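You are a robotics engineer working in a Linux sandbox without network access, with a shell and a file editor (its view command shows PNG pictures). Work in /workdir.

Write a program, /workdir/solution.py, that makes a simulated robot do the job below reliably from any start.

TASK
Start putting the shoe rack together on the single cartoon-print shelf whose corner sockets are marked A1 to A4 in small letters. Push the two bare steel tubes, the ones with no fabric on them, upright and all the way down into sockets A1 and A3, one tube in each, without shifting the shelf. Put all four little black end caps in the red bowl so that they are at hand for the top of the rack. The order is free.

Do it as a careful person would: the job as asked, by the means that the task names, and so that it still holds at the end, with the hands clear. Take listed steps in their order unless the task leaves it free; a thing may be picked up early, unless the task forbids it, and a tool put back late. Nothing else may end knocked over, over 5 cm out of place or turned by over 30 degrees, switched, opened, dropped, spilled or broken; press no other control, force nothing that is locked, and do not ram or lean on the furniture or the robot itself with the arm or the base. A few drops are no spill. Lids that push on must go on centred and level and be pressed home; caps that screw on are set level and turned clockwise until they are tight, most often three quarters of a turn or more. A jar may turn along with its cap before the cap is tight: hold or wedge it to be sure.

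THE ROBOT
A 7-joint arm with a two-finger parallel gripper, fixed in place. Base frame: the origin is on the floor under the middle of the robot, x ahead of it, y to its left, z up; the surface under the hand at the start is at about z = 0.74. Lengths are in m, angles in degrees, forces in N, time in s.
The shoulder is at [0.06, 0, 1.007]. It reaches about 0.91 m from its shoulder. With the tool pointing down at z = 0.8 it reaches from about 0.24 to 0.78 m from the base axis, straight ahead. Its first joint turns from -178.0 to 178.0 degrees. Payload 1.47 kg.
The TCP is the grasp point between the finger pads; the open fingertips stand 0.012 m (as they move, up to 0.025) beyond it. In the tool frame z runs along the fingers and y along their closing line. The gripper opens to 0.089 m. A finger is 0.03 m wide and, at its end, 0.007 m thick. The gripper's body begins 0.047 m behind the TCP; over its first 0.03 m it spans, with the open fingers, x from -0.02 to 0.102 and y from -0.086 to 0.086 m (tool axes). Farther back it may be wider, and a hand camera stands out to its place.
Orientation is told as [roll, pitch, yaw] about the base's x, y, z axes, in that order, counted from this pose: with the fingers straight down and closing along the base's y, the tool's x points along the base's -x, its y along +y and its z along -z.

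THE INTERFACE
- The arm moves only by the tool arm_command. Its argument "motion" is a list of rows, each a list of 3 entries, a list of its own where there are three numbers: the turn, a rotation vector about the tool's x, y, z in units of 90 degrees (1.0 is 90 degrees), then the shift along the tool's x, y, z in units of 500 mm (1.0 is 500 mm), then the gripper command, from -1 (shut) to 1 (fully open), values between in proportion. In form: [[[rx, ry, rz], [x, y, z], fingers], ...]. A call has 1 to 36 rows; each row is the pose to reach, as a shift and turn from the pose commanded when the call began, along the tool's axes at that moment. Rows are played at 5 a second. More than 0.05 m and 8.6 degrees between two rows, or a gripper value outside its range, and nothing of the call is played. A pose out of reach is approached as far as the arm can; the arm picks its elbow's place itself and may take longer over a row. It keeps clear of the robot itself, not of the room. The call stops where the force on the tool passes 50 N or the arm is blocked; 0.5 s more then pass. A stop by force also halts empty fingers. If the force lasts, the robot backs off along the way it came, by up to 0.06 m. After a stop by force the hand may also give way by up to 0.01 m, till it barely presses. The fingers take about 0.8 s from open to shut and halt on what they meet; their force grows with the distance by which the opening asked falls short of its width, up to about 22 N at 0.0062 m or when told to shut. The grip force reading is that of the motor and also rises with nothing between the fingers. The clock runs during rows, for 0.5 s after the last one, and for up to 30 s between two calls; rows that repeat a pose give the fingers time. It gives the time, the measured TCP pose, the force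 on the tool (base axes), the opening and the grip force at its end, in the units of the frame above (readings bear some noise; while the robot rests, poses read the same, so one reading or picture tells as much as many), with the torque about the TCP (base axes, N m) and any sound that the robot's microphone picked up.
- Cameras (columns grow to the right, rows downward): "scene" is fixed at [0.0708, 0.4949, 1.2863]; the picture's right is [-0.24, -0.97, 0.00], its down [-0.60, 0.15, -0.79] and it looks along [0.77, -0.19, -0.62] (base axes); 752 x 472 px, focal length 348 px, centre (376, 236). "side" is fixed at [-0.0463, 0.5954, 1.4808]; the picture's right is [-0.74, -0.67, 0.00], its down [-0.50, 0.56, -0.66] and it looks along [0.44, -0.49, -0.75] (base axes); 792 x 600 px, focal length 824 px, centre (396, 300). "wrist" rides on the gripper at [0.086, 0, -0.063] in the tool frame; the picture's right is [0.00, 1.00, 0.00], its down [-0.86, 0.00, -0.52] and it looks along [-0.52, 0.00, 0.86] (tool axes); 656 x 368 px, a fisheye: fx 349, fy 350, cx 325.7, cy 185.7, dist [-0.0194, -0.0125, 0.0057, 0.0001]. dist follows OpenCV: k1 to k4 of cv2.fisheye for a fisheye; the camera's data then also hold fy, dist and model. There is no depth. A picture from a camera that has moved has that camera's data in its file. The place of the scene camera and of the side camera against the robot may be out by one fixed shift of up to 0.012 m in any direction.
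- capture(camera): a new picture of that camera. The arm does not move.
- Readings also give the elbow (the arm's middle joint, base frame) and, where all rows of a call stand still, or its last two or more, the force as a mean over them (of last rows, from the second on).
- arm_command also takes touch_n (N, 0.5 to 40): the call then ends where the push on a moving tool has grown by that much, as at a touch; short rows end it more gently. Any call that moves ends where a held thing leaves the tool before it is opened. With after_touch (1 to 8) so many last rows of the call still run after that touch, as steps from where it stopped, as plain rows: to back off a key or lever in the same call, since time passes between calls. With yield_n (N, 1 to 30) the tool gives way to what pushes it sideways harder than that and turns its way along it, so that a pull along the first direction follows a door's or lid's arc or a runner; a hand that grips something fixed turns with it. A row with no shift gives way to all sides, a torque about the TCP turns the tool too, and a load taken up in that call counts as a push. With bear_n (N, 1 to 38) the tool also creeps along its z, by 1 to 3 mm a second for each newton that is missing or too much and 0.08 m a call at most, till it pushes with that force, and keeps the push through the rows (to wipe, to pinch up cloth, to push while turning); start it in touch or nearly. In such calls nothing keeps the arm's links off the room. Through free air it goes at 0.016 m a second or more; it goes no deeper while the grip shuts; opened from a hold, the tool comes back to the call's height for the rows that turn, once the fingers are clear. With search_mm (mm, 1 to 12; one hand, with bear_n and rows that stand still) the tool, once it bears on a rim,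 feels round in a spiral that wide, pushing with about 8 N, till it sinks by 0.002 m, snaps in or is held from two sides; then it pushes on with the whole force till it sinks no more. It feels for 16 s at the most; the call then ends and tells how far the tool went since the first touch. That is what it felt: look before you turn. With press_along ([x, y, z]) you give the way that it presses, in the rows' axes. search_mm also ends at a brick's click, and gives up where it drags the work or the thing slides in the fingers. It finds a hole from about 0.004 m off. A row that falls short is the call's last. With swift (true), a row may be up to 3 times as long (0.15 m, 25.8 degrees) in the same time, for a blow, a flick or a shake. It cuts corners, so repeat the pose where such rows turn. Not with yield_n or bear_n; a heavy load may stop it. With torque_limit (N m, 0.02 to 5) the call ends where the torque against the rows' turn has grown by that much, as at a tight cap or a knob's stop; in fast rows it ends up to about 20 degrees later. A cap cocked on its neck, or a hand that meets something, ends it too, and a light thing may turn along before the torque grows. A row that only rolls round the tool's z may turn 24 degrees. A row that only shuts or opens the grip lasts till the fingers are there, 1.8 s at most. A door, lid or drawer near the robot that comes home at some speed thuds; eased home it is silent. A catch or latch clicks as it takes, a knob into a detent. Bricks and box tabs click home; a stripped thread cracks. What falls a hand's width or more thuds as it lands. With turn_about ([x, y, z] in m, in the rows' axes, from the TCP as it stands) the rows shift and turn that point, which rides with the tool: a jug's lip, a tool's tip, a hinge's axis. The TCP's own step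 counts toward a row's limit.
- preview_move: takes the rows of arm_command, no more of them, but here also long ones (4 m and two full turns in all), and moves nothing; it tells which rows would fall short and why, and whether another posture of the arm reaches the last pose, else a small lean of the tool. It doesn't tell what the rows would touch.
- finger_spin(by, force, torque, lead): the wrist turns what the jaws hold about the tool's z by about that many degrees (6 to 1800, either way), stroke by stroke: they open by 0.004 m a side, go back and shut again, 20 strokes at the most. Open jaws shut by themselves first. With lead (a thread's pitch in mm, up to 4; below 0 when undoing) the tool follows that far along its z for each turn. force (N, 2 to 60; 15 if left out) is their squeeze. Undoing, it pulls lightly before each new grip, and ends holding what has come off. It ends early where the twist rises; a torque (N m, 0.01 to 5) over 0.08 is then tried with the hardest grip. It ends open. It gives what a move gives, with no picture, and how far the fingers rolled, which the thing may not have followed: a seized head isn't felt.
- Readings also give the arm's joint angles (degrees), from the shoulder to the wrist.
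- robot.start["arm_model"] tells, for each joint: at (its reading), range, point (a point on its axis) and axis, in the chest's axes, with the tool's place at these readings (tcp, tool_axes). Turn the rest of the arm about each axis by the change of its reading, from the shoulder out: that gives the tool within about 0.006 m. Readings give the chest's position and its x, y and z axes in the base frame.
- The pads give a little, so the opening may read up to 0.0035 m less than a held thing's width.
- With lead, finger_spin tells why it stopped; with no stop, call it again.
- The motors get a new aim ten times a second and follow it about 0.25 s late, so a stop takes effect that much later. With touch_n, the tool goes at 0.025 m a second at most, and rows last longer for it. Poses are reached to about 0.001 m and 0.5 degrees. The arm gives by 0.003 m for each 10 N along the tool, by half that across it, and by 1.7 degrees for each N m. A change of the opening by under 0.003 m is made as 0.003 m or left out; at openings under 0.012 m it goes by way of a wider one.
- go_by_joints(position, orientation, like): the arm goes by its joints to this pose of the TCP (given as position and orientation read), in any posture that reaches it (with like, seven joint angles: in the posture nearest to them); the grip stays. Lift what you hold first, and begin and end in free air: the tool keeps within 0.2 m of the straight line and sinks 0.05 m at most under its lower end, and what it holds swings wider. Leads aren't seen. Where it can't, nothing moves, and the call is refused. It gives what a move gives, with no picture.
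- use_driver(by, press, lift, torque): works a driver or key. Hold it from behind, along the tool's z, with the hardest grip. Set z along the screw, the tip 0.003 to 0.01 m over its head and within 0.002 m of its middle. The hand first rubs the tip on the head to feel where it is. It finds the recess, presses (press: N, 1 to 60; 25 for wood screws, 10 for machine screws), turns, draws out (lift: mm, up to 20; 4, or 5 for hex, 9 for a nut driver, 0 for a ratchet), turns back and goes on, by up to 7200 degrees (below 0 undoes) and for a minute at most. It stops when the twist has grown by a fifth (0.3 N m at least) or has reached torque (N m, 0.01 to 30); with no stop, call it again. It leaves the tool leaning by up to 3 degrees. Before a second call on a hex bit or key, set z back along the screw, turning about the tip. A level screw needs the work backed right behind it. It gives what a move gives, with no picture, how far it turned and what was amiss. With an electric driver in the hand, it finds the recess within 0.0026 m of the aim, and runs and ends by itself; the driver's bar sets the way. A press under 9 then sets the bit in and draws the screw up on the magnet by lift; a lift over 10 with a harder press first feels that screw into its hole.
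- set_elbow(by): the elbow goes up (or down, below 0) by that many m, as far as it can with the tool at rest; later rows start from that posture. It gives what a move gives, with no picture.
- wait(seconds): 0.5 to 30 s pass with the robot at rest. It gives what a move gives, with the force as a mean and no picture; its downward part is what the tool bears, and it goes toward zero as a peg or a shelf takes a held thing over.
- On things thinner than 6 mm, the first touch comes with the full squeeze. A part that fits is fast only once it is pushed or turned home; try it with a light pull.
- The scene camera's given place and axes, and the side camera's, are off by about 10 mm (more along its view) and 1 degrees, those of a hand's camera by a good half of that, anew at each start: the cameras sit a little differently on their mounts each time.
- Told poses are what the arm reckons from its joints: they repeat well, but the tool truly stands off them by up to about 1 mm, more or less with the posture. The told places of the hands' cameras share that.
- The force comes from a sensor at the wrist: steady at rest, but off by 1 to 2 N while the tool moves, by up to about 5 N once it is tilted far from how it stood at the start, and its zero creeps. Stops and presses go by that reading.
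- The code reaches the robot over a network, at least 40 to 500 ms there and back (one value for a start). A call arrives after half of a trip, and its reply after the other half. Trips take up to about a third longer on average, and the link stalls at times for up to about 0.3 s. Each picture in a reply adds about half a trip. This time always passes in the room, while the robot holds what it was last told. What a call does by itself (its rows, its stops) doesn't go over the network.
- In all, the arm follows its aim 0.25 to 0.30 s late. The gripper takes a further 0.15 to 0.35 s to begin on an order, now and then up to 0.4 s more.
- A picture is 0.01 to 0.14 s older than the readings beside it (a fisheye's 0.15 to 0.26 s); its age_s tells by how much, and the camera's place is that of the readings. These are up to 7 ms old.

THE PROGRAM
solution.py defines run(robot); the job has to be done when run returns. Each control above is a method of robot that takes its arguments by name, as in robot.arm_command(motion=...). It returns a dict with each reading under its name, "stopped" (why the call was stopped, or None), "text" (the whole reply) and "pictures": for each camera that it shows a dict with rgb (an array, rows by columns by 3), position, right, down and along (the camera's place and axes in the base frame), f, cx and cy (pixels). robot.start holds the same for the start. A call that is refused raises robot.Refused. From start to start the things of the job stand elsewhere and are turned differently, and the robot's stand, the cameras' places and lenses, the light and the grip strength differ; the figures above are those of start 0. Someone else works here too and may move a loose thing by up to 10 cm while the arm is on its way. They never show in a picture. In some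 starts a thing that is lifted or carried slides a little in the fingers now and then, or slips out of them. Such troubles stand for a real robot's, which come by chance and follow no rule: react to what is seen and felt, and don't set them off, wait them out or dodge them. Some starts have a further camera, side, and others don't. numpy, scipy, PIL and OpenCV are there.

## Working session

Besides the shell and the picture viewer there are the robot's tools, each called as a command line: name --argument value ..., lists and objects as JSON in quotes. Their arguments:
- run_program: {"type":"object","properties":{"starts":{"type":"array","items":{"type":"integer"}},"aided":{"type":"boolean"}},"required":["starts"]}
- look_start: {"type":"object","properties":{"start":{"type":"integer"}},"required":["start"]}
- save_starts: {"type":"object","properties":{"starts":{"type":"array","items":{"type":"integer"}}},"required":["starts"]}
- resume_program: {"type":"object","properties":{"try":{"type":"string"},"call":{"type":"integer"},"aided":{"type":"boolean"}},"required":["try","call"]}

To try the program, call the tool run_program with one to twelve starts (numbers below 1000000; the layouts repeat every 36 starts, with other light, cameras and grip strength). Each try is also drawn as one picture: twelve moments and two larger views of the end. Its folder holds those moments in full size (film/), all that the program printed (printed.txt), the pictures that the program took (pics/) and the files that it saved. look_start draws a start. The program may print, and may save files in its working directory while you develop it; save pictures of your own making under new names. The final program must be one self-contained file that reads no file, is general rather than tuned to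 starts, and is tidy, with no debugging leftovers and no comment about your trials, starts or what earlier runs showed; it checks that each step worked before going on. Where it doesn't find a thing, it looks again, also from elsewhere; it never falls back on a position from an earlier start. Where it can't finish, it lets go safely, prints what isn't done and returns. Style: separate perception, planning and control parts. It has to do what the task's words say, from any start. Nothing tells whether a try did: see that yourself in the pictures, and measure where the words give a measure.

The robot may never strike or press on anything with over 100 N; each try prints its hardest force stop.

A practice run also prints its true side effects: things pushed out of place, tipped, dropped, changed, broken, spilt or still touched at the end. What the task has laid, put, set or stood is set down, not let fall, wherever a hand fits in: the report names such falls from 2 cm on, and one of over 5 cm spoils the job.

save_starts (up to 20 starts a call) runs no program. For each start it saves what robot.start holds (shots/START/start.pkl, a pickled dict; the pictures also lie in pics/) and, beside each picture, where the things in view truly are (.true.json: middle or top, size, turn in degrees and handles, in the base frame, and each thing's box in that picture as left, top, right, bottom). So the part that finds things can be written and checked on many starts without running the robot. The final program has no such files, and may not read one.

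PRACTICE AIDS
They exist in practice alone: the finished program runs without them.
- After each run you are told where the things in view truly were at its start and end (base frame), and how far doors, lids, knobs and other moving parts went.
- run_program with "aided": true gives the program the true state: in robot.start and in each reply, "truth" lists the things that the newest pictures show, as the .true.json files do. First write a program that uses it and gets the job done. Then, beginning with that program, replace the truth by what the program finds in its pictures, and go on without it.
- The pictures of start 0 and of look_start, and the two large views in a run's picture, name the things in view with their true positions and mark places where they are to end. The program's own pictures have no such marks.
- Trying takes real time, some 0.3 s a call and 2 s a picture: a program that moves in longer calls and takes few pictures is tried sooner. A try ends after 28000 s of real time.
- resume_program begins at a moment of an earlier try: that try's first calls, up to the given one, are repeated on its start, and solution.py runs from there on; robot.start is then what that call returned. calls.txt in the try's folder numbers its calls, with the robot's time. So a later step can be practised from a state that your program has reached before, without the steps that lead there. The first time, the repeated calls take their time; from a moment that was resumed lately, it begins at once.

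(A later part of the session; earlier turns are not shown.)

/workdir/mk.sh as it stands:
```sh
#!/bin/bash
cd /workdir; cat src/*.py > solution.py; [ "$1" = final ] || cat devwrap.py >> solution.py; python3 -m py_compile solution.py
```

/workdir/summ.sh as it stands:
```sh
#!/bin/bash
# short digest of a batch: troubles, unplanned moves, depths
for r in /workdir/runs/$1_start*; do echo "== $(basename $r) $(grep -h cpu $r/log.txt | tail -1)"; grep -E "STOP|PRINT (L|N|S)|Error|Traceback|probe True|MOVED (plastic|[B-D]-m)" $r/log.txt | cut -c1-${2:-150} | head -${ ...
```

run_program --starts '[360,362,363,364,365,366,367,370,371,373,374,376]' --aided true

```text
start 360: the program ran to its end; ended at 441 s after 293 calls; force stops 0; side effects: none; picture: runs/041_start360/film.png
truly, at the start (base frame, m): short steel tube middle [0.336, 0.148, 0.745], turned -157.0 degrees; socket marked A1 top [0.57, -0.016, 0.76], turned 5.0 degrees; short steel tube middle [0.373, 0.059, 0.745], turned -5.0 degrees; socket marked A3 top [0.533, 0.406, 0.76], turned 5.0 degrees; end cap middle [0.421, 0.264, 0.748], turned 146.0 degrees; plastic bowl middle [0.362, -0.077, 0.764], turned 125.0 degrees; end cap middle [0.277, 0.295, 0.748], turned 1.0 degrees; end cap middle [0.429, 0.378, 0.748], turned -48.0 degrees; end cap middle [0.333, 0.447, 0.748], turned -48.0 degrees; A-marked shoe rack shelf middle [0.665, 0.205, 0.759], turned 5.0 degrees
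truly, at the end (base frame, m): short steel tube middle [0.57, -0.014, 0.842], turned 11.0 degrees; socket marked A1 top [0.569, -0.014, 0.76], turned 5.0 degrees; short steel tube middle [0.532, 0.407, 0.842], turned -131.0 degrees; socket marked A3 top [0.532, 0.407, 0.76], turned 5.0 degrees; end cap middle [0.315, -0.159, 0.752], turned 76.0 degrees; plastic bowl middle [0.3, -0.145, 0.764], turned 126.0 degrees; end cap middle [0.286, -0.159, 0.752], turned -79.0 degrees; end cap middle [0.285, -0.131, 0.752], turned -117.0 degrees; end cap middle [0.314, -0.131, 0.752], turned -128.0 degrees
Done: the tubes stand in A1 and A3 and the caps are in the bowl.

start 362: the program ran to its end; ended at 642 s after 365 calls; force stops 0; side effects: none; picture: runs/041_start362/film.png
truly, at the start (base frame, m): short steel tube middle [0.348, 0.421, 0.745], turned 89.0 degrees; socket marked A1 top [0.57, 0.034, 0.76], turned 5.0 degrees; short steel tube middle [0.242, 0.225, 0.745], turned -82.0 degrees; socket marked A3 top [0.533, 0.456, 0.76], turned 5.0 degrees; end cap middle [0.394, 0.277, 0.748], turned 86.0 degrees; plastic bowl middle [0.385, -0.061, 0.764], turned 0.0 degrees; end cap middle [0.36, 0.231, 0.748], turned 30.0 degrees; end cap middle [0.409, 0.375, 0.748], turned 145.0 degrees; end cap middle [0.237, 0.372, 0.748], turned 151.0 degrees; A-marked shoe rack shelf middle [0.665, 0.255, 0.759], turned 5.0 degrees
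truly, at the end (base frame, m): short steel tube middle [0.566, 0.04, 0.842], turned -151.0 degrees; socket marked A1 top [0.566, 0.04, 0.76], turned 5.0 degrees; short steel tube middle [0.531, 0.461, 0.842], turned -61.0 degrees; socket marked A3 top [0.531, 0.461, 0.76], turned 5.0 degrees; end cap middle [0.369, -0.076, 0.752], turned 19.0 degrees; plastic bowl middle [0.385, -0.061, 0.764], turned 0.0 degrees; end cap middle [0.37, -0.049, 0.752], turned 10.0 degrees; end cap middle [0.396, -0.048, 0.752], turned 85.0 degrees; end cap middle [0.396, -0.076, 0.752], turned 81.0 degrees; A-marked shoe rack shelf middle [0.662, 0.26, 0.759], turned 5.0 degrees; B-marked shoe rack shelf middle [0.836, -0.115, 0.835], turned -82.0 degrees; C-marked shoe rack shelf middle [0.834, -0.1, 0.797], turned -82.0 degrees; D-marked shoe rack shelf middle [0.836, -0.115, 0.759], turned -82.0 degrees
Looking again, as the move was stopped: the held thing left the tool; 
Done: the tubes stand in A1 and A3 and the caps are in the bowl.

start 363: the program ran to its end; ended at 562 s after 362 calls; force stops 0; side effects: none; picture: runs/041_start363/film.png
truly, at the start (base frame, m): short steel tube middle [0.35, 0.382, 0.745], turned 90.0 degrees; socket marked A1 top [0.57, 0.034, 0.76], turned 5.0 degrees; short steel tube middle [0.278, 0.307, 0.745], turned 81.0 degrees; socket marked A3 top [0.533, 0.456, 0.76], turned 5.0 degrees; end cap middle [0.443, 0.379, 0.748], turned -128.0 degrees; plastic bowl middle [0.423, -0.015, 0.764], turned 79.0 degrees; end cap middle [0.319, 0.38, 0.748], turned 128.0 degrees; end cap middle [0.45, 0.522, 0.748], turned 46.0 degrees; end cap middle [0.317, 0.491, 0.748], turned -104.0 degrees; A-marked shoe rack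 shelf middle [0.665, 0.255, 0.759], turned 5.0 degrees
truly, at the end (base frame, m): short steel tube middle [0.568, 0.036, 0.842], turned 29.0 degrees; socket marked A1 top [0.568, 0.036, 0.76], turned 5.0 degrees; short steel tube middle [0.531, 0.458, 0.842], turned 95.0 degrees; socket marked A3 top [0.531, 0.457, 0.76], turned 5.0 degrees; end cap middle [0.409, -0.003, 0.752], turned -168.0 degrees; plastic bowl middle [0.423, -0.015, 0.764], turned 79.0 degrees; end cap middle [0.446, -0.001, 0.752], turned 130.0 degrees; end cap middle [0.409, -0.029, 0.752], turned -26.0 degrees; end cap middle [0.438, -0.029, 0.752], turned -164.0 degrees; A-marked shoe rack shelf middle [0.663, 0.256, 0.759], turned 5.0 degrees; B-marked shoe rack shelf middle [0.836, -0.115, 0.835], turned -82.0 degrees; C-marked shoe rack shelf middle [0.834, -0.1, 0.797], turned -82.0 degrees; D-marked shoe rack shelf middle [0.836, -0.115, 0.759], turned -82.0 degrees
Looking again, as the move was stopped: the held thing left the tool; 
Done: the tubes stand in A1 and A3 and the caps are in the bowl.

start 364: the program ran to its end; ended at 439 s after 283 calls; force stops 0; side effects: none; picture: runs/041_start364/film.png
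truly, at the start (base frame, m): short steel tube middle [0.327, 0.421, 0.745], turned 88.0 degrees; socket marked A1 top [0.62, 0.084, 0.76], turned 5.0 degrees; short steel tube middle [0.29, 0.396, 0.745], turned -85.0 degrees; socket marked A3 top [0.583, 0.506, 0.76], turned 5.0 degrees; end cap middle [0.469, 0.371, 0.748], turned -124.0 degrees; plastic bowl middle [0.425, 0.145, 0.764], turned -175.0 degrees; end cap middle [0.407, 0.361, 0.748], turned -102.0 degrees; end cap middle [0.545, 0.524, 0.748], turned -175.0 degrees; end cap middle [0.394, 0.476, 0.748], turned 36.0 degrees
truly, at the end (base frame, m): short steel tube middle [0.619, 0.085, 0.842], turned 12.0 degrees; socket marked A1 top [0.619, 0.085, 0.76], turned 5.0 degrees; short steel tube middle [0.581, 0.507, 0.842], turned -112.0 degrees; socket marked A3 top [0.581, 0.507, 0.76], turned 5.0 degrees; end cap middle [0.44, 0.159, 0.752], turned -144.0 degrees; plastic bowl middle [0.425, 0.145, 0.764], turned -175.0 degrees; end cap middle [0.411, 0.158, 0.752], turned -143.0 degrees; end cap middle [0.439, 0.132, 0.752], turned 115.0 degrees; end cap middle [0.41, 0.13, 0.752], turned 6.0 degrees; A-marked shoe rack shelf middle [0.714, 0.306, 0.759], turned 5.0 degrees
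Done: the tubes stand in A1 and A3 and the caps are in the bowl.

start 365: the program ran to its end; ended at 404 s after 278 calls; force stops 0; side effects: none; picture: runs/041_start365/film.png
truly, at the start (base frame, m): short steel tube middle [0.49, 0.371, 0.745], turned 135.0 degrees; socket marked A1 top [0.697, 0.321, 0.76], turned 50.0 degrees; short steel tube middle [0.436, 0.214, 0.745], turned 72.0 degrees; socket marked A3 top [0.373, 0.593, 0.76], turned 50.0 degrees; end cap middle [0.356, 0.384, 0.748], turned -95.0 degrees; plastic bowl middle [0.594, 0.161, 0.764], turned 101.0 degrees; end cap middle [0.172, 0.349, 0.748], turned -125.0 degrees; end cap middle [0.254, 0.528, 0.748], turned 40.0 degrees; end cap middle [0.163, 0.491, 0.748], turned -19.0 degrees
truly, at the end (base frame, m): short steel tube middle [0.697, 0.321, 0.842], turned 61.0 degrees; socket marked A1 top [0.697, 0.321, 0.76], turned 50.0 degrees; short steel tube middle [0.372, 0.593, 0.842], turned 90.0 degrees; socket marked A3 top [0.372, 0.592, 0.76], turned 50.0 degrees; end cap middle [0.578, 0.175, 0.752], turned -143.0 degrees; plastic bowl middle [0.594, 0.161, 0.764], turned 101.0 degrees; end cap middle [0.608, 0.175, 0.752], turned -175.0 degrees; end cap middle [0.579, 0.146, 0.752], turned -10.0 degrees; end cap middle [0.608, 0.146, 0.752], turned -78.0 degrees; A-marked shoe rack shelf middle [0.608, 0.544, 0.759], turned 50.0 degrees; B-marked shoe rack shelf middle [0.991, 0.404, 0.835], turned -37.0 degrees; C-marked shoe rack shelf middle [0.979, 0.413, 0.797], turned -37.0 degrees; D-marked shoe rack shelf middle [0.991, 0.404, 0.759], turned -37.0 degrees
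Done: the tubes stand in A1 and A3 and the caps are in the bowl.

start 366: the program ran to its end; ended at 433 s after 290 calls; force stops 0; side effects: none; picture: runs/041_start366/film.png
truly, at the start (base frame, m): short steel tube middle [0.521, 0.453, 0.745], turned -77.0 degrees; socket marked A1 top [0.62, 0.084, 0.76], turned 5.0 degrees; short steel tube middle [0.378, 0.314, 0.745], turned 76.0 degrees; socket marked A3 top [0.583, 0.506, 0.76], turned 5.0 degrees; end cap middle [0.466, 0.413, 0.748], turned -101.0 degrees; plastic bowl middle [0.417, 0.085, 0.764], turned -26.0 degrees; end cap middle [0.32, 0.389, 0.748], turned 31.0 degrees; end cap middle [0.465, 0.564, 0.748], turned 112.0 degrees; end cap middle [0.335, 0.537, 0.748], turned -126.0 degrees
truly, at the end (base frame, m): short steel tube middle [0.618, 0.085, 0.842], turned 28.0 degrees; socket marked A1 top [0.618, 0.085, 0.76], turned 5.0 degrees; short steel tube middle [0.58, 0.507, 0.842], turned 60.0 degrees; socket marked A3 top [0.58, 0.506, 0.76], turned 5.0 degrees; end cap middle [0.431, 0.099, 0.752], turned -131.0 degrees; plastic bowl middle [0.417, 0.085, 0.764], turned -26.0 degrees; end cap middle [0.402, 0.098, 0.752], turned -9.0 degrees; end cap middle [0.429, 0.071, 0.752], turned 72.0 degrees; end cap middle [0.401, 0.07, 0.752], turned -176.0 degrees; A-marked shoe rack shelf middle [0.713, 0.306, 0.759], turned 5.0 degrees; B-marked shoe rack shelf middle [0.886, -0.065, 0.835], turned -82.0 degrees; C-marked shoe rack shelf middle [0.884, -0.05, 0.797], turned -82.0 degrees
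Done: the tubes stand in A1 and A3 and the caps are in the bowl.

start 367: the program ran to its end; ended at 441 s after 300 calls; force stops 0; side effects: none; picture: runs/041_start367/film.png
truly, at the start (base frame, m): short steel tube middle [0.561, 0.38, 0.745], turned -92.0 degrees; socket marked A1 top [0.67, 0.034, 0.76], turned 5.0 degrees; short steel tube middle [0.416, 0.191, 0.745], turned 103.0 degrees; socket marked A3 top [0.633, 0.456, 0.76], turned 5.0 degrees; end cap middle [0.463, 0.383, 0.748], turned -42.0 degrees; plastic bowl middle [0.524, 0.027, 0.764], turned 3.0 degrees; end cap middle [0.424, 0.303, 0.748], turned -168.0 degrees; end cap middle [0.446, 0.475, 0.748], turned 31.0 degrees; end cap middle [0.384, 0.448, 0.748], turned -173.0 degrees
truly, at the end (base frame, m): short steel tube middle [0.669, 0.035, 0.842], turned -165.0 degrees; socket marked A1 top [0.669, 0.035, 0.76], turned 5.0 degrees; short steel tube middle [0.634, 0.457, 0.842], turned 47.0 degrees; socket marked A3 top [0.633, 0.456, 0.76], turned 5.0 degrees; end cap middle [0.537, 0.041, 0.752], turned -81.0 degrees; plastic bowl middle [0.524, 0.027, 0.764], turned 3.0 degrees; end cap middle [0.508, 0.041, 0.752], turned 123.0 degrees; end cap middle [0.538, 0.013, 0.752], turned -19.0 degrees; end cap middle [0.51, 0.012, 0.752], turned 137.0 degrees; A-marked shoe rack shelf middle [0.765, 0.255, 0.759], turned 5.0 degrees
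Done: the tubes stand in A1 and A3 and the caps are in the bowl.

start 370: the program ran to its end; ended at 535 s after 348 calls; force stops 0; side effects: none; picture: runs/041_start370/film.png
truly, at the start (base frame, m): short steel tube middle [0.29, 0.165, 0.745], turned -87.0 degrees; socket marked A1 top [0.62, 0.034, 0.76], turned 5.0 degrees; short steel tube middle [0.405, 0.158, 0.745], turned -31.0 degrees; socket marked A3 top [0.583, 0.456, 0.76], turned 5.0 degrees; end cap middle [0.444, 0.284, 0.748], turned 64.0 degrees; plastic bowl middle [0.398, -0.064, 0.764], turned -67.0 degrees; end cap middle [0.296, 0.333, 0.748], turned -119.0 degrees; end cap middle [0.383, 0.411, 0.748], turned 142.0 degrees; end cap middle [0.308, 0.409, 0.748], turned -154.0 degrees
truly, at the end (base frame, m): short steel tube middle [0.619, 0.035, 0.842], turned -169.0 degrees; socket marked A1 top [0.619, 0.035, 0.76], turned 5.0 degrees; short steel tube middle [0.582, 0.457, 0.842], turned -120.0 degrees; socket marked A3 top [0.582, 0.456, 0.76], turned 5.0 degrees; end cap middle [0.383, -0.05, 0.752], turned 45.0 degrees; plastic bowl middle [0.398, -0.064, 0.764], turned -67.0 degrees; end cap middle [0.412, -0.051, 0.752], turned -179.0 degrees; end cap middle [0.382, -0.078, 0.752], turned 83.0 degrees; end cap middle [0.412, -0.078, 0.752], turned 136.0 degrees; empty fabric panel middle [0.7, -0.408, 0.744], its own corners [[0.595, -0.32, 0.74], [0.566, -0.43, 0.741], [0.805, -0.49, 0.74], [0.834, -0.381, 0.74]], 100% lying open
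Looking again, as no cap shows at its place.
Done: the tubes stand in A1 and A3 and the caps are in the bowl.

start 371: the program ran to its end; ended at 696 s after 409 calls; force stops 0; side effects: none; picture: runs/041_start371/film.png
truly, at the start (base frame, m): short steel tube middle [0.394, 0.269, 0.745], turned -171.0 degrees; socket marked A1 top [0.62, 0.084, 0.76], turned 5.0 degrees; short steel tube middle [0.289, 0.314, 0.745], turned -94.0 degrees; socket marked A3 top [0.583, 0.506, 0.76], turned 5.0 degrees; end cap middle [0.409, 0.367, 0.748], turned 27.0 degrees; plastic bowl middle [0.442, 0.048, 0.764], turned 92.0 degrees; end cap middle [0.355, 0.383, 0.748], turned 127.0 degrees; end cap middle [0.398, 0.435, 0.748], turned -62.0 degrees; end cap middle [0.3, 0.538, 0.748], turned -122.0 degrees
truly, at the end (base frame, m): short steel tube middle [0.619, 0.086, 0.842], turned -159.0 degrees; socket marked A1 top [0.618, 0.086, 0.76], turned 5.0 degrees; short steel tube middle [0.582, 0.507, 0.842], turned -136.0 degrees; socket marked A3 top [0.582, 0.507, 0.76], turned 5.0 degrees; end cap middle [0.456, 0.062, 0.752], turned -5.0 degrees; plastic bowl middle [0.442, 0.048, 0.764], turned 92.0 degrees; end cap middle [0.427, 0.062, 0.752], turned 128.0 degrees; end cap middle [0.426, 0.034, 0.752], turned -101.0 degrees; end cap middle [0.459, 0.03, 0.75], turned 132.0 degrees; A-marked shoe rack shelf middle [0.714, 0.306, 0.759], turned 5.0 degrees; B-marked shoe rack shelf middle [0.886, -0.065, 0.835], turned -82.0 degrees; C-marked shoe rack shelf middle [0.884, -0.05, 0.797], turned -82.0 degrees; D-marked shoe rack shelf middle [0.886, -0.065, 0.759], turned -82.0 degrees
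Looking again, as no cap shows at its place.
Looking again, as the move was stopped: the held thing left the tool; 
Done: the tubes stand in A1 and A3 and the caps are in the bowl.

start 373: the program ran to its end; ended at 689 s after 409 calls; force stops 0; side effects: none; picture: runs/041_start373/film.png
truly, at the start (base frame, m): short steel tube middle [0.38, 0.352, 0.745], turned -2.0 degrees; socket marked A1 top [0.67, 0.034, 0.76], turned 5.0 degrees; short steel tube middle [0.445, 0.155, 0.745], turned -159.0 degrees; socket marked A3 top [0.633, 0.456, 0.76], turned 5.0 degrees; end cap middle [0.514, 0.376, 0.748], turned -32.0 degrees; plastic bowl middle [0.509, -0.037, 0.764], turned 109.0 degrees; end cap middle [0.37, 0.314, 0.748], turned 135.0 degrees; end cap middle [0.471, 0.509, 0.748], turned -32.0 degrees; end cap middle [0.425, 0.502, 0.748], turned -94.0 degrees
truly, at the end (base frame, m): short steel tube middle [0.67, 0.035, 0.842], turned -155.0 degrees; socket marked A1 top [0.67, 0.034, 0.76], turned 5.0 degrees; short steel tube middle [0.633, 0.456, 0.842], turned 18.0 degrees; socket marked A3 top [0.632, 0.456, 0.76], turned 5.0 degrees; end cap middle [0.52, -0.019, 0.75], turned -1.0 degrees; plastic bowl middle [0.51, -0.037, 0.764], turned 109.0 degrees; end cap middle [0.526, -0.05, 0.752], turned 64.0 degrees; end cap middle [0.495, -0.025, 0.752], turned -91.0 degrees; end cap middle [0.497, -0.051, 0.752], turned -154.0 degrees; B-marked shoe rack shelf middle [0.936, -0.115, 0.835], turned -82.0 degrees; C-marked shoe rack shelf middle [0.934, -0.1, 0.797], turned -82.0 degrees; empty fabric panel middle [0.75, -0.408, 0.744], its own corners [[0.645, -0.32, 0.74], [0.616, -0.43, 0.741], [0.855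, -0.49, 0.74], [0.884, -0.381, 0.74]], 100% lying open; D-marked shoe rack shelf middle [0.936, -0.115, 0.759], turned -82.0 degrees; A-marked shoe rack shelf middle [0.764, 0.255, 0.759], turned 5.0 degrees
Looking again, as no cap shows at its place.
Looking again, as the move was stopped: the held thing left the tool; 
Done: the tubes stand in A1 and A3 and the caps are in the bowl.

start 374: the program ran to its end; ended at 461 s after 291 calls; force stops 0; side effects: none; picture: runs/041_start374/film.png
truly, at the start (base frame, m): short steel tube middle [0.504, 0.179, 0.745], turned 174.0 degrees; socket marked A1 top [0.67, 0.034, 0.76], turned 5.0 degrees; short steel tube middle [0.328, 0.328, 0.745], turned -83.0 degrees; socket marked A3 top [0.633, 0.456, 0.76], turned 5.0 degrees; end cap middle [0.442, 0.304, 0.748], turned -60.0 degrees; plastic bowl middle [0.506, -0.029, 0.764], turned 171.0 degrees; end cap middle [0.375, 0.364, 0.748], turned 23.0 degrees; end cap middle [0.454, 0.406, 0.748], turned 120.0 degrees; end cap middle [0.333, 0.474, 0.748], turned -143.0 degrees
truly, at the end (base frame, m): short steel tube middle [0.668, 0.038, 0.842], turned -130.0 degrees; socket marked A1 top [0.668, 0.038, 0.76], turned 5.0 degrees; short steel tube middle [0.633, 0.459, 0.842], turned -114.0 degrees; socket marked A3 top [0.633, 0.459, 0.76], turned 5.0 degrees; end cap middle [0.491, -0.016, 0.752], turned -100.0 degrees; plastic bowl middle [0.506, -0.029, 0.764], turned 171.0 degrees; end cap middle [0.517, -0.015, 0.752], turned -27.0 degrees; end cap middle [0.491, -0.044, 0.752], turned 70.0 degrees; end cap middle [0.52, -0.044, 0.752], turned 147.0 degrees; A-marked shoe rack shelf middle [0.764, 0.258, 0.759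], turned 5.0 degrees; B-marked shoe rack shelf middle [0.936, -0.115, 0.835], turned -82.0 degrees; C-marked shoe rack shelf middle [0.934, -0.1, 0.797], turned -82.0 degrees; D-marked shoe rack shelf middle [0.936, -0.115, 0.759], turned -82.0 degrees
Done: the tubes stand in A1 and A3 and the caps are in the bowl.

start 376: the program ran to its end; ended at 444 s after 289 calls; force stops 0; side effects: none; picture: runs/041_start376/film.png
truly, at the start (base frame, m): short steel tube middle [0.567, 0.32, 0.745], turned -63.0 degrees; socket marked A1 top [0.67, 0.034, 0.76], turned 5.0 degrees; short steel tube middle [0.433, 0.224, 0.745], turned -158.0 degrees; socket marked A3 top [0.633, 0.456, 0.76], turned 5.0 degrees; end cap middle [0.502, 0.379, 0.748], turned 137.0 degrees; plastic bowl middle [0.512, -0.015, 0.764], turned 30.0 degrees; end cap middle [0.482, 0.284, 0.748], turned 172.0 degrees; end cap middle [0.597, 0.463, 0.748], turned -87.0 degrees; end cap middle [0.463, 0.482, 0.748], turned -104.0 degrees
truly, at the end (base frame, m): short steel tube middle [0.671, 0.034, 0.842], turned -169.0 degrees; socket marked A1 top [0.671, 0.034, 0.76], turned 5.0 degrees; short steel tube middle [0.634, 0.456, 0.842], turned -135.0 degrees; socket marked A3 top [0.634, 0.456, 0.76], turned 5.0 degrees; end cap middle [0.499, -0.03, 0.752], turned 117.0 degrees; plastic bowl middle [0.512, -0.015, 0.764], turned 30.0 degrees; end cap middle [0.498, -0.001, 0.752], turned 142.0 degrees; end cap middle [0.525, -0.032, 0.752], turned -97.0 degrees; end cap middle [0.527, -0.004, 0.752], turned -154.0 degrees; B-marked shoe rack shelf middle [0.936, -0.115, 0.835], turned -82.0 degrees; C-marked shoe rack shelf middle [0.934, -0.1,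 0.797], turned -82.0 degrees; A-marked shoe rack shelf middle [0.766, 0.255, 0.759], turned 5.0 degrees; D-marked shoe rack shelf middle [0.936, -0.115, 0.759], turned -82.0 degrees; empty fabric panel middle [0.75, -0.408, 0.744], its own corners [[0.645, -0.32, 0.74], [0.616, -0.43, 0.741], [0.855, -0.49, 0.74], [0.884, -0.381, 0.74]], 100% lying open
Done: the tubes stand in A1 and A3 and the caps are in the bowl.
```

```bash
cd /workdir; ./summ.sh 041 | grep -v '^$'; for r in runs/041_start*; do echo -n "$r "; grep -E "PUSH" $r/log.txt | awk '{printf "d%s p%s  ",$6,$8}'; awk '/HOME/{h=$4} /touch 2.0000/ && /w 0.0000/ && h{printf "%.1f ",($9-h)*1000}' $r/log.txt; echo; done
```

```text
== 041_start360 [440 v47] cpu 41.2817
[67 v11] MOVED plastic b [ 321. -122.  764.] call 56 go_by_joints [361.   -1.1 855.9]
[91 v11] MOVED plastic b [ 300. -145.  764.] call 57 wait [360.7  -1.9 856.1]
== 041_start362 [642 v63] cpu 63.1877
[194 v21] STOP call 110 go_by_joints the held thing left the tool; the commanded pose is now the  [391.3  53.  833.8] [0.1, -1.4, 0.3] 0.0000 
[196 v21] PRINT Looking again, as the move was stopped: the held thing left the tool; the commanded pose is now the measured one.
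== 041_start363 [562 v60] cpu 61.9354
[250 v27] STOP call 162 go_by_joints the held thing left the tool; the commanded pose is now the  [433.8 181.1 803.5] [0.1, 0.6, 0.0] 0.0000 
[252 v27] PRINT Looking again, as the move was stopped: the held thing left the tool; the commanded pose is now the measured one.
== 041_start364 [439 v46] cpu 41.8923
== 041_start365 [404 v44] cpu 35.8435
== 041_start366 [433 v46] cpu 41.2103
== 041_start367 [441 v46] cpu 42.3246
== 041_start370 [535 v59] cpu 64.1025
[115 v14] PRINT Looking again, as no cap shows at its place.
== 041_start371 [696 v72] cpu 84.6041
[118 v14] PRINT Looking again, as no cap shows at its place.
[376 v40] STOP call 216 go_by_joints the held thing left the tool; the commanded pose is now the  [415.8 135.9 833.6] [-0.7, -1.0, 0.7] 0.0000 
[377 v40] PRINT Looking again, as the move was stopped: the held thing left the tool; the commanded pose is now the measured one.
== 041_start373 [689 v71] cpu 83.1914
[117 v14] PRINT Looking again, as no cap shows at its place.
[276 v31] STOP call 159 go_by_joints the held thing left the tool; the commanded pose is now the  [523.5 266.8 803.3] [-0.4, -0.4, -0.1] 0.0000 
[278 v31] PRINT Looking again, as the move was stopped: the held thing left the tool; the commanded pose is now the measured one.
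== 041_start374 [461 v45] cpu 38.6716
== 041_start376 [444 v46] cpu 40.8700
runs/041_start360 d18.1 p-46.6000  d17.6 p-46.5000  -1.5 -1.6 -1.3 -1.5 
runs/041_start362 d16.7 p-47.7000  d18.1 p-47.2000  0.1 -1.2 -1.4 -1.5 
runs/041_start363 d18.7 p-43.5000  d18.2 p-46.5000  -1.5 -1.3 -1.7 -1.8 
runs/041_start364 d18.1 p-45.2000  d18.0 p-44.6000  -0.4 -0.8 0.1 0.2 
runs/041_start365 d18.0 p-44.8000  d17.9 p-45.5000  -0.2 -0.7 0.4 -0.1 
runs/041_start366 d18.4 p-46.6000  d18.4 p-46.3000  -1.4 -1.2 -1.0 -0.8 
runs/041_start367 d18.2 p-45.8000  d17.7 p-45.5000  -0.9 -0.9 0.3 1.0 
runs/041_start370 d18.1 p-44.9000  d18.1 p-45.7000  0.4 0.5 -0.2 -0.4 
runs/041_start371 d18.1 p-44.2000  d17.9 p-46.1000  -0.8 -0.7 -1.0 -1.1 
runs/041_start373 d18.1 p-42.7000  d18.6 p-43.0000  -0.7 -0.6 0.6 0.9 
runs/041_start374 d18.4 p-46.2000  d18.4 p-46.6000  -0.1 0.6 -0.9 -0.9 
runs/041_start376 d17.8 p-44.9000  d17.6 p-45.6000  0.2 0.7 -0.4 -1.3 
```

```bash
cd /workdir; grep -vE "likeliest|locate_bowl|caps_in|camera_place|locate_cap|end cap" runs/041_start362/log.txt | tail -42 | cut -c1-150
```

```text
[407 v44] touch 2.0000 True from 0.7855 to 0.7641 F [0.0, 0.4, 0.3] w 0.0341
[430 v45] touch 2.0000 True from 0.7972 to 0.7730 F [0.1, 0.3, 0.4] w 0.0104
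[446 v47] locate_tube 0.6150 [-0.   0.3  0. ] 0.0000 err [ 1.8 -2.8]
[450 v48] locate_tube 0.5525 [-1.3 -0.6  0. ] 0.0000 err [ 0.4 -3.3]
[454 v48] touch 2.0000 True from 0.7804 to 0.7681 F [-0.1, 0.1, 0.3] w 0.0320
[471 v49] locate_socket 0.7544 [-2.1  2.4  0. ] err [-2.4  4.8]
[481 v52] sight_tip 0.6326 [332.8  84.3] [331.3  83.3]
[488 v52] touch 2.0000 True from 0.8889 to 0.8728 F [-0.5, 1.2, 0.7] w 0.0099
[490 v53] point_at_level [52.   0.6 82.6] -47.4536 c [-8.8  0.  26.8] true c [-6.7  0.  25.3] tilt 91 foot 0.778
[495 v54] locate_socket 0.7540 [ 0.3 -0.3  0. ] err [-2.1  4.5]
[501 v54] touch 2.0000 False from 0.8751 to 0.8676 F [-0.3, 0.9, 0.3] w 0.0099
[501 v54] MOVED A-marked  [665. 257. 759.] call 289 arm_command [548.7  55.3 858. ]
[503 v54] touch 12.0000 False from 0.8676 to 0.8580 F [-1.4, 0.9, 6.9] w 0.0099
[505 v54] touch 5.1000 True from 0.8580 to 0.8553 F [-0.4, 0.6, 0.8] w 0.0099
[505 v54] PUSH True depth 16.7 pitch -47.7000
[505 v54] MOVED A-marked  [664. 259. 759.] call 291 arm_command [547.4  55.6 855.5]
[506 v54] MOVED short ste [566.  40. 844.] call 292 arm_command [547.4  55.7 855.4]
[512 v54] HOME 0.9500 0
[526 v54] touch 2.0000 True from 0.9635 to 0.9501 F [-0.3, 0.1, 0.2] w 0.0000
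[526 v54] MOVED short ste [567.  40. 842.] call 301 arm_command [572.   39.1 948.7]
[530 v54] touch 18.0000 True from 0.9501 to 0.9487 F [-0.9, 0.1, 1.2] w 0.0000
[534 v54] touch 2.0000 True from 0.9565 to 0.9488 F [-0.7, 0.1, 0.6] w 0.0000
[544 v55] locate_tube 0.5847 [ 0.7 -1.1  0. ] 0.0000 err [ 1.8 -3.2]
[548 v56] locate_tube 0.5856 [-2.1  0.4  0. ] 0.0000 err [-0.3 -2.8]
[552 v56] touch 2.0000 True from 0.7809 to 0.7681 F [-0.1, -0.1, 0.5] w 0.0320
[567 v57] locate_socket 0.7803 [-2.1  4.8  0. ] err [-3.3  0.9]
[577 v60] sight_tip 0.6038 [334.5  91.1] [331.5  83.4]
[584 v60] touch 2.0000 True from 0.8867 to 0.8700 F [-0.6, 2.2, 1.1] w 0.0099
[586 v61] point_at_level [49.   1.3 81.6] -46.6284 c [-11.    0.   24.9] true c [-9.6 -0.2 24.2] tilt 92 foot 0.778
[591 v62] locate_socket 0.7861 [ 0.9 -0.3  0. ] err [-2.4  0.6]
[599 v62] touch 2.0000 False from 0.8719 to 0.8646 F [-0.8, 2.2, 0.3] w 0.0099
[601 v62] touch 12.0000 False from 0.8646 to 0.8559 F [-1.1, 1.6, 5.9] w 0.0099
[603 v62] touch 6.1000 True from 0.8559 to 0.8513 F [-0.2, 2.0, 0.1] w 0.0099
[603 v62] PUSH True depth 18.1 pitch -47.2000
[603 v62] MOVED A-marked  [662. 260. 759.] call 347 arm_command [506.4 460.9 851.3]
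[604 v62] MOVED short ste [531. 461. 842.] call 348 arm_command [506.6 460.8 851.4]
[610 v62] HOME 0.9500 0
[625 v62] touch 2.0000 True from 0.9636 to 0.9486 F [-0.5, 0.0, 0.5] w 0.0000
[629 v62] touch 18.0000 True from 0.9486 to 0.9488 F [-0.6, -0.2, 1.6] w 0.0000
[633 v62] touch 2.0000 True from 0.9558 to 0.9485 F [-0.2, 0.2, 0.3] w 0.0000
[642 v63] PRINT Done: the tubes stand in A1 and A3 and the caps are in the bowl.
[642 v63] cpu 63.1877
```

```bash
cd /workdir; rm -rf src_v6; cp -r src src_v6; ./mk.sh final; tail -8 solution.py; grep -cE "note\(|truth|pickle|open\(" solution.py; md5sum solution.py
```

```text
            except (Trouble, self.arm.robot.Refused) as trouble:
                print(f"Looking again, as {trouble}.")
                self.let_go()
        print("Not done: " + " and ".join(self.undone()) + ".")


def run(robot):
    Job(robot).work()
0
33a7aeb9683f8bc7e8dc3cd650bd9edc  solution.py
```

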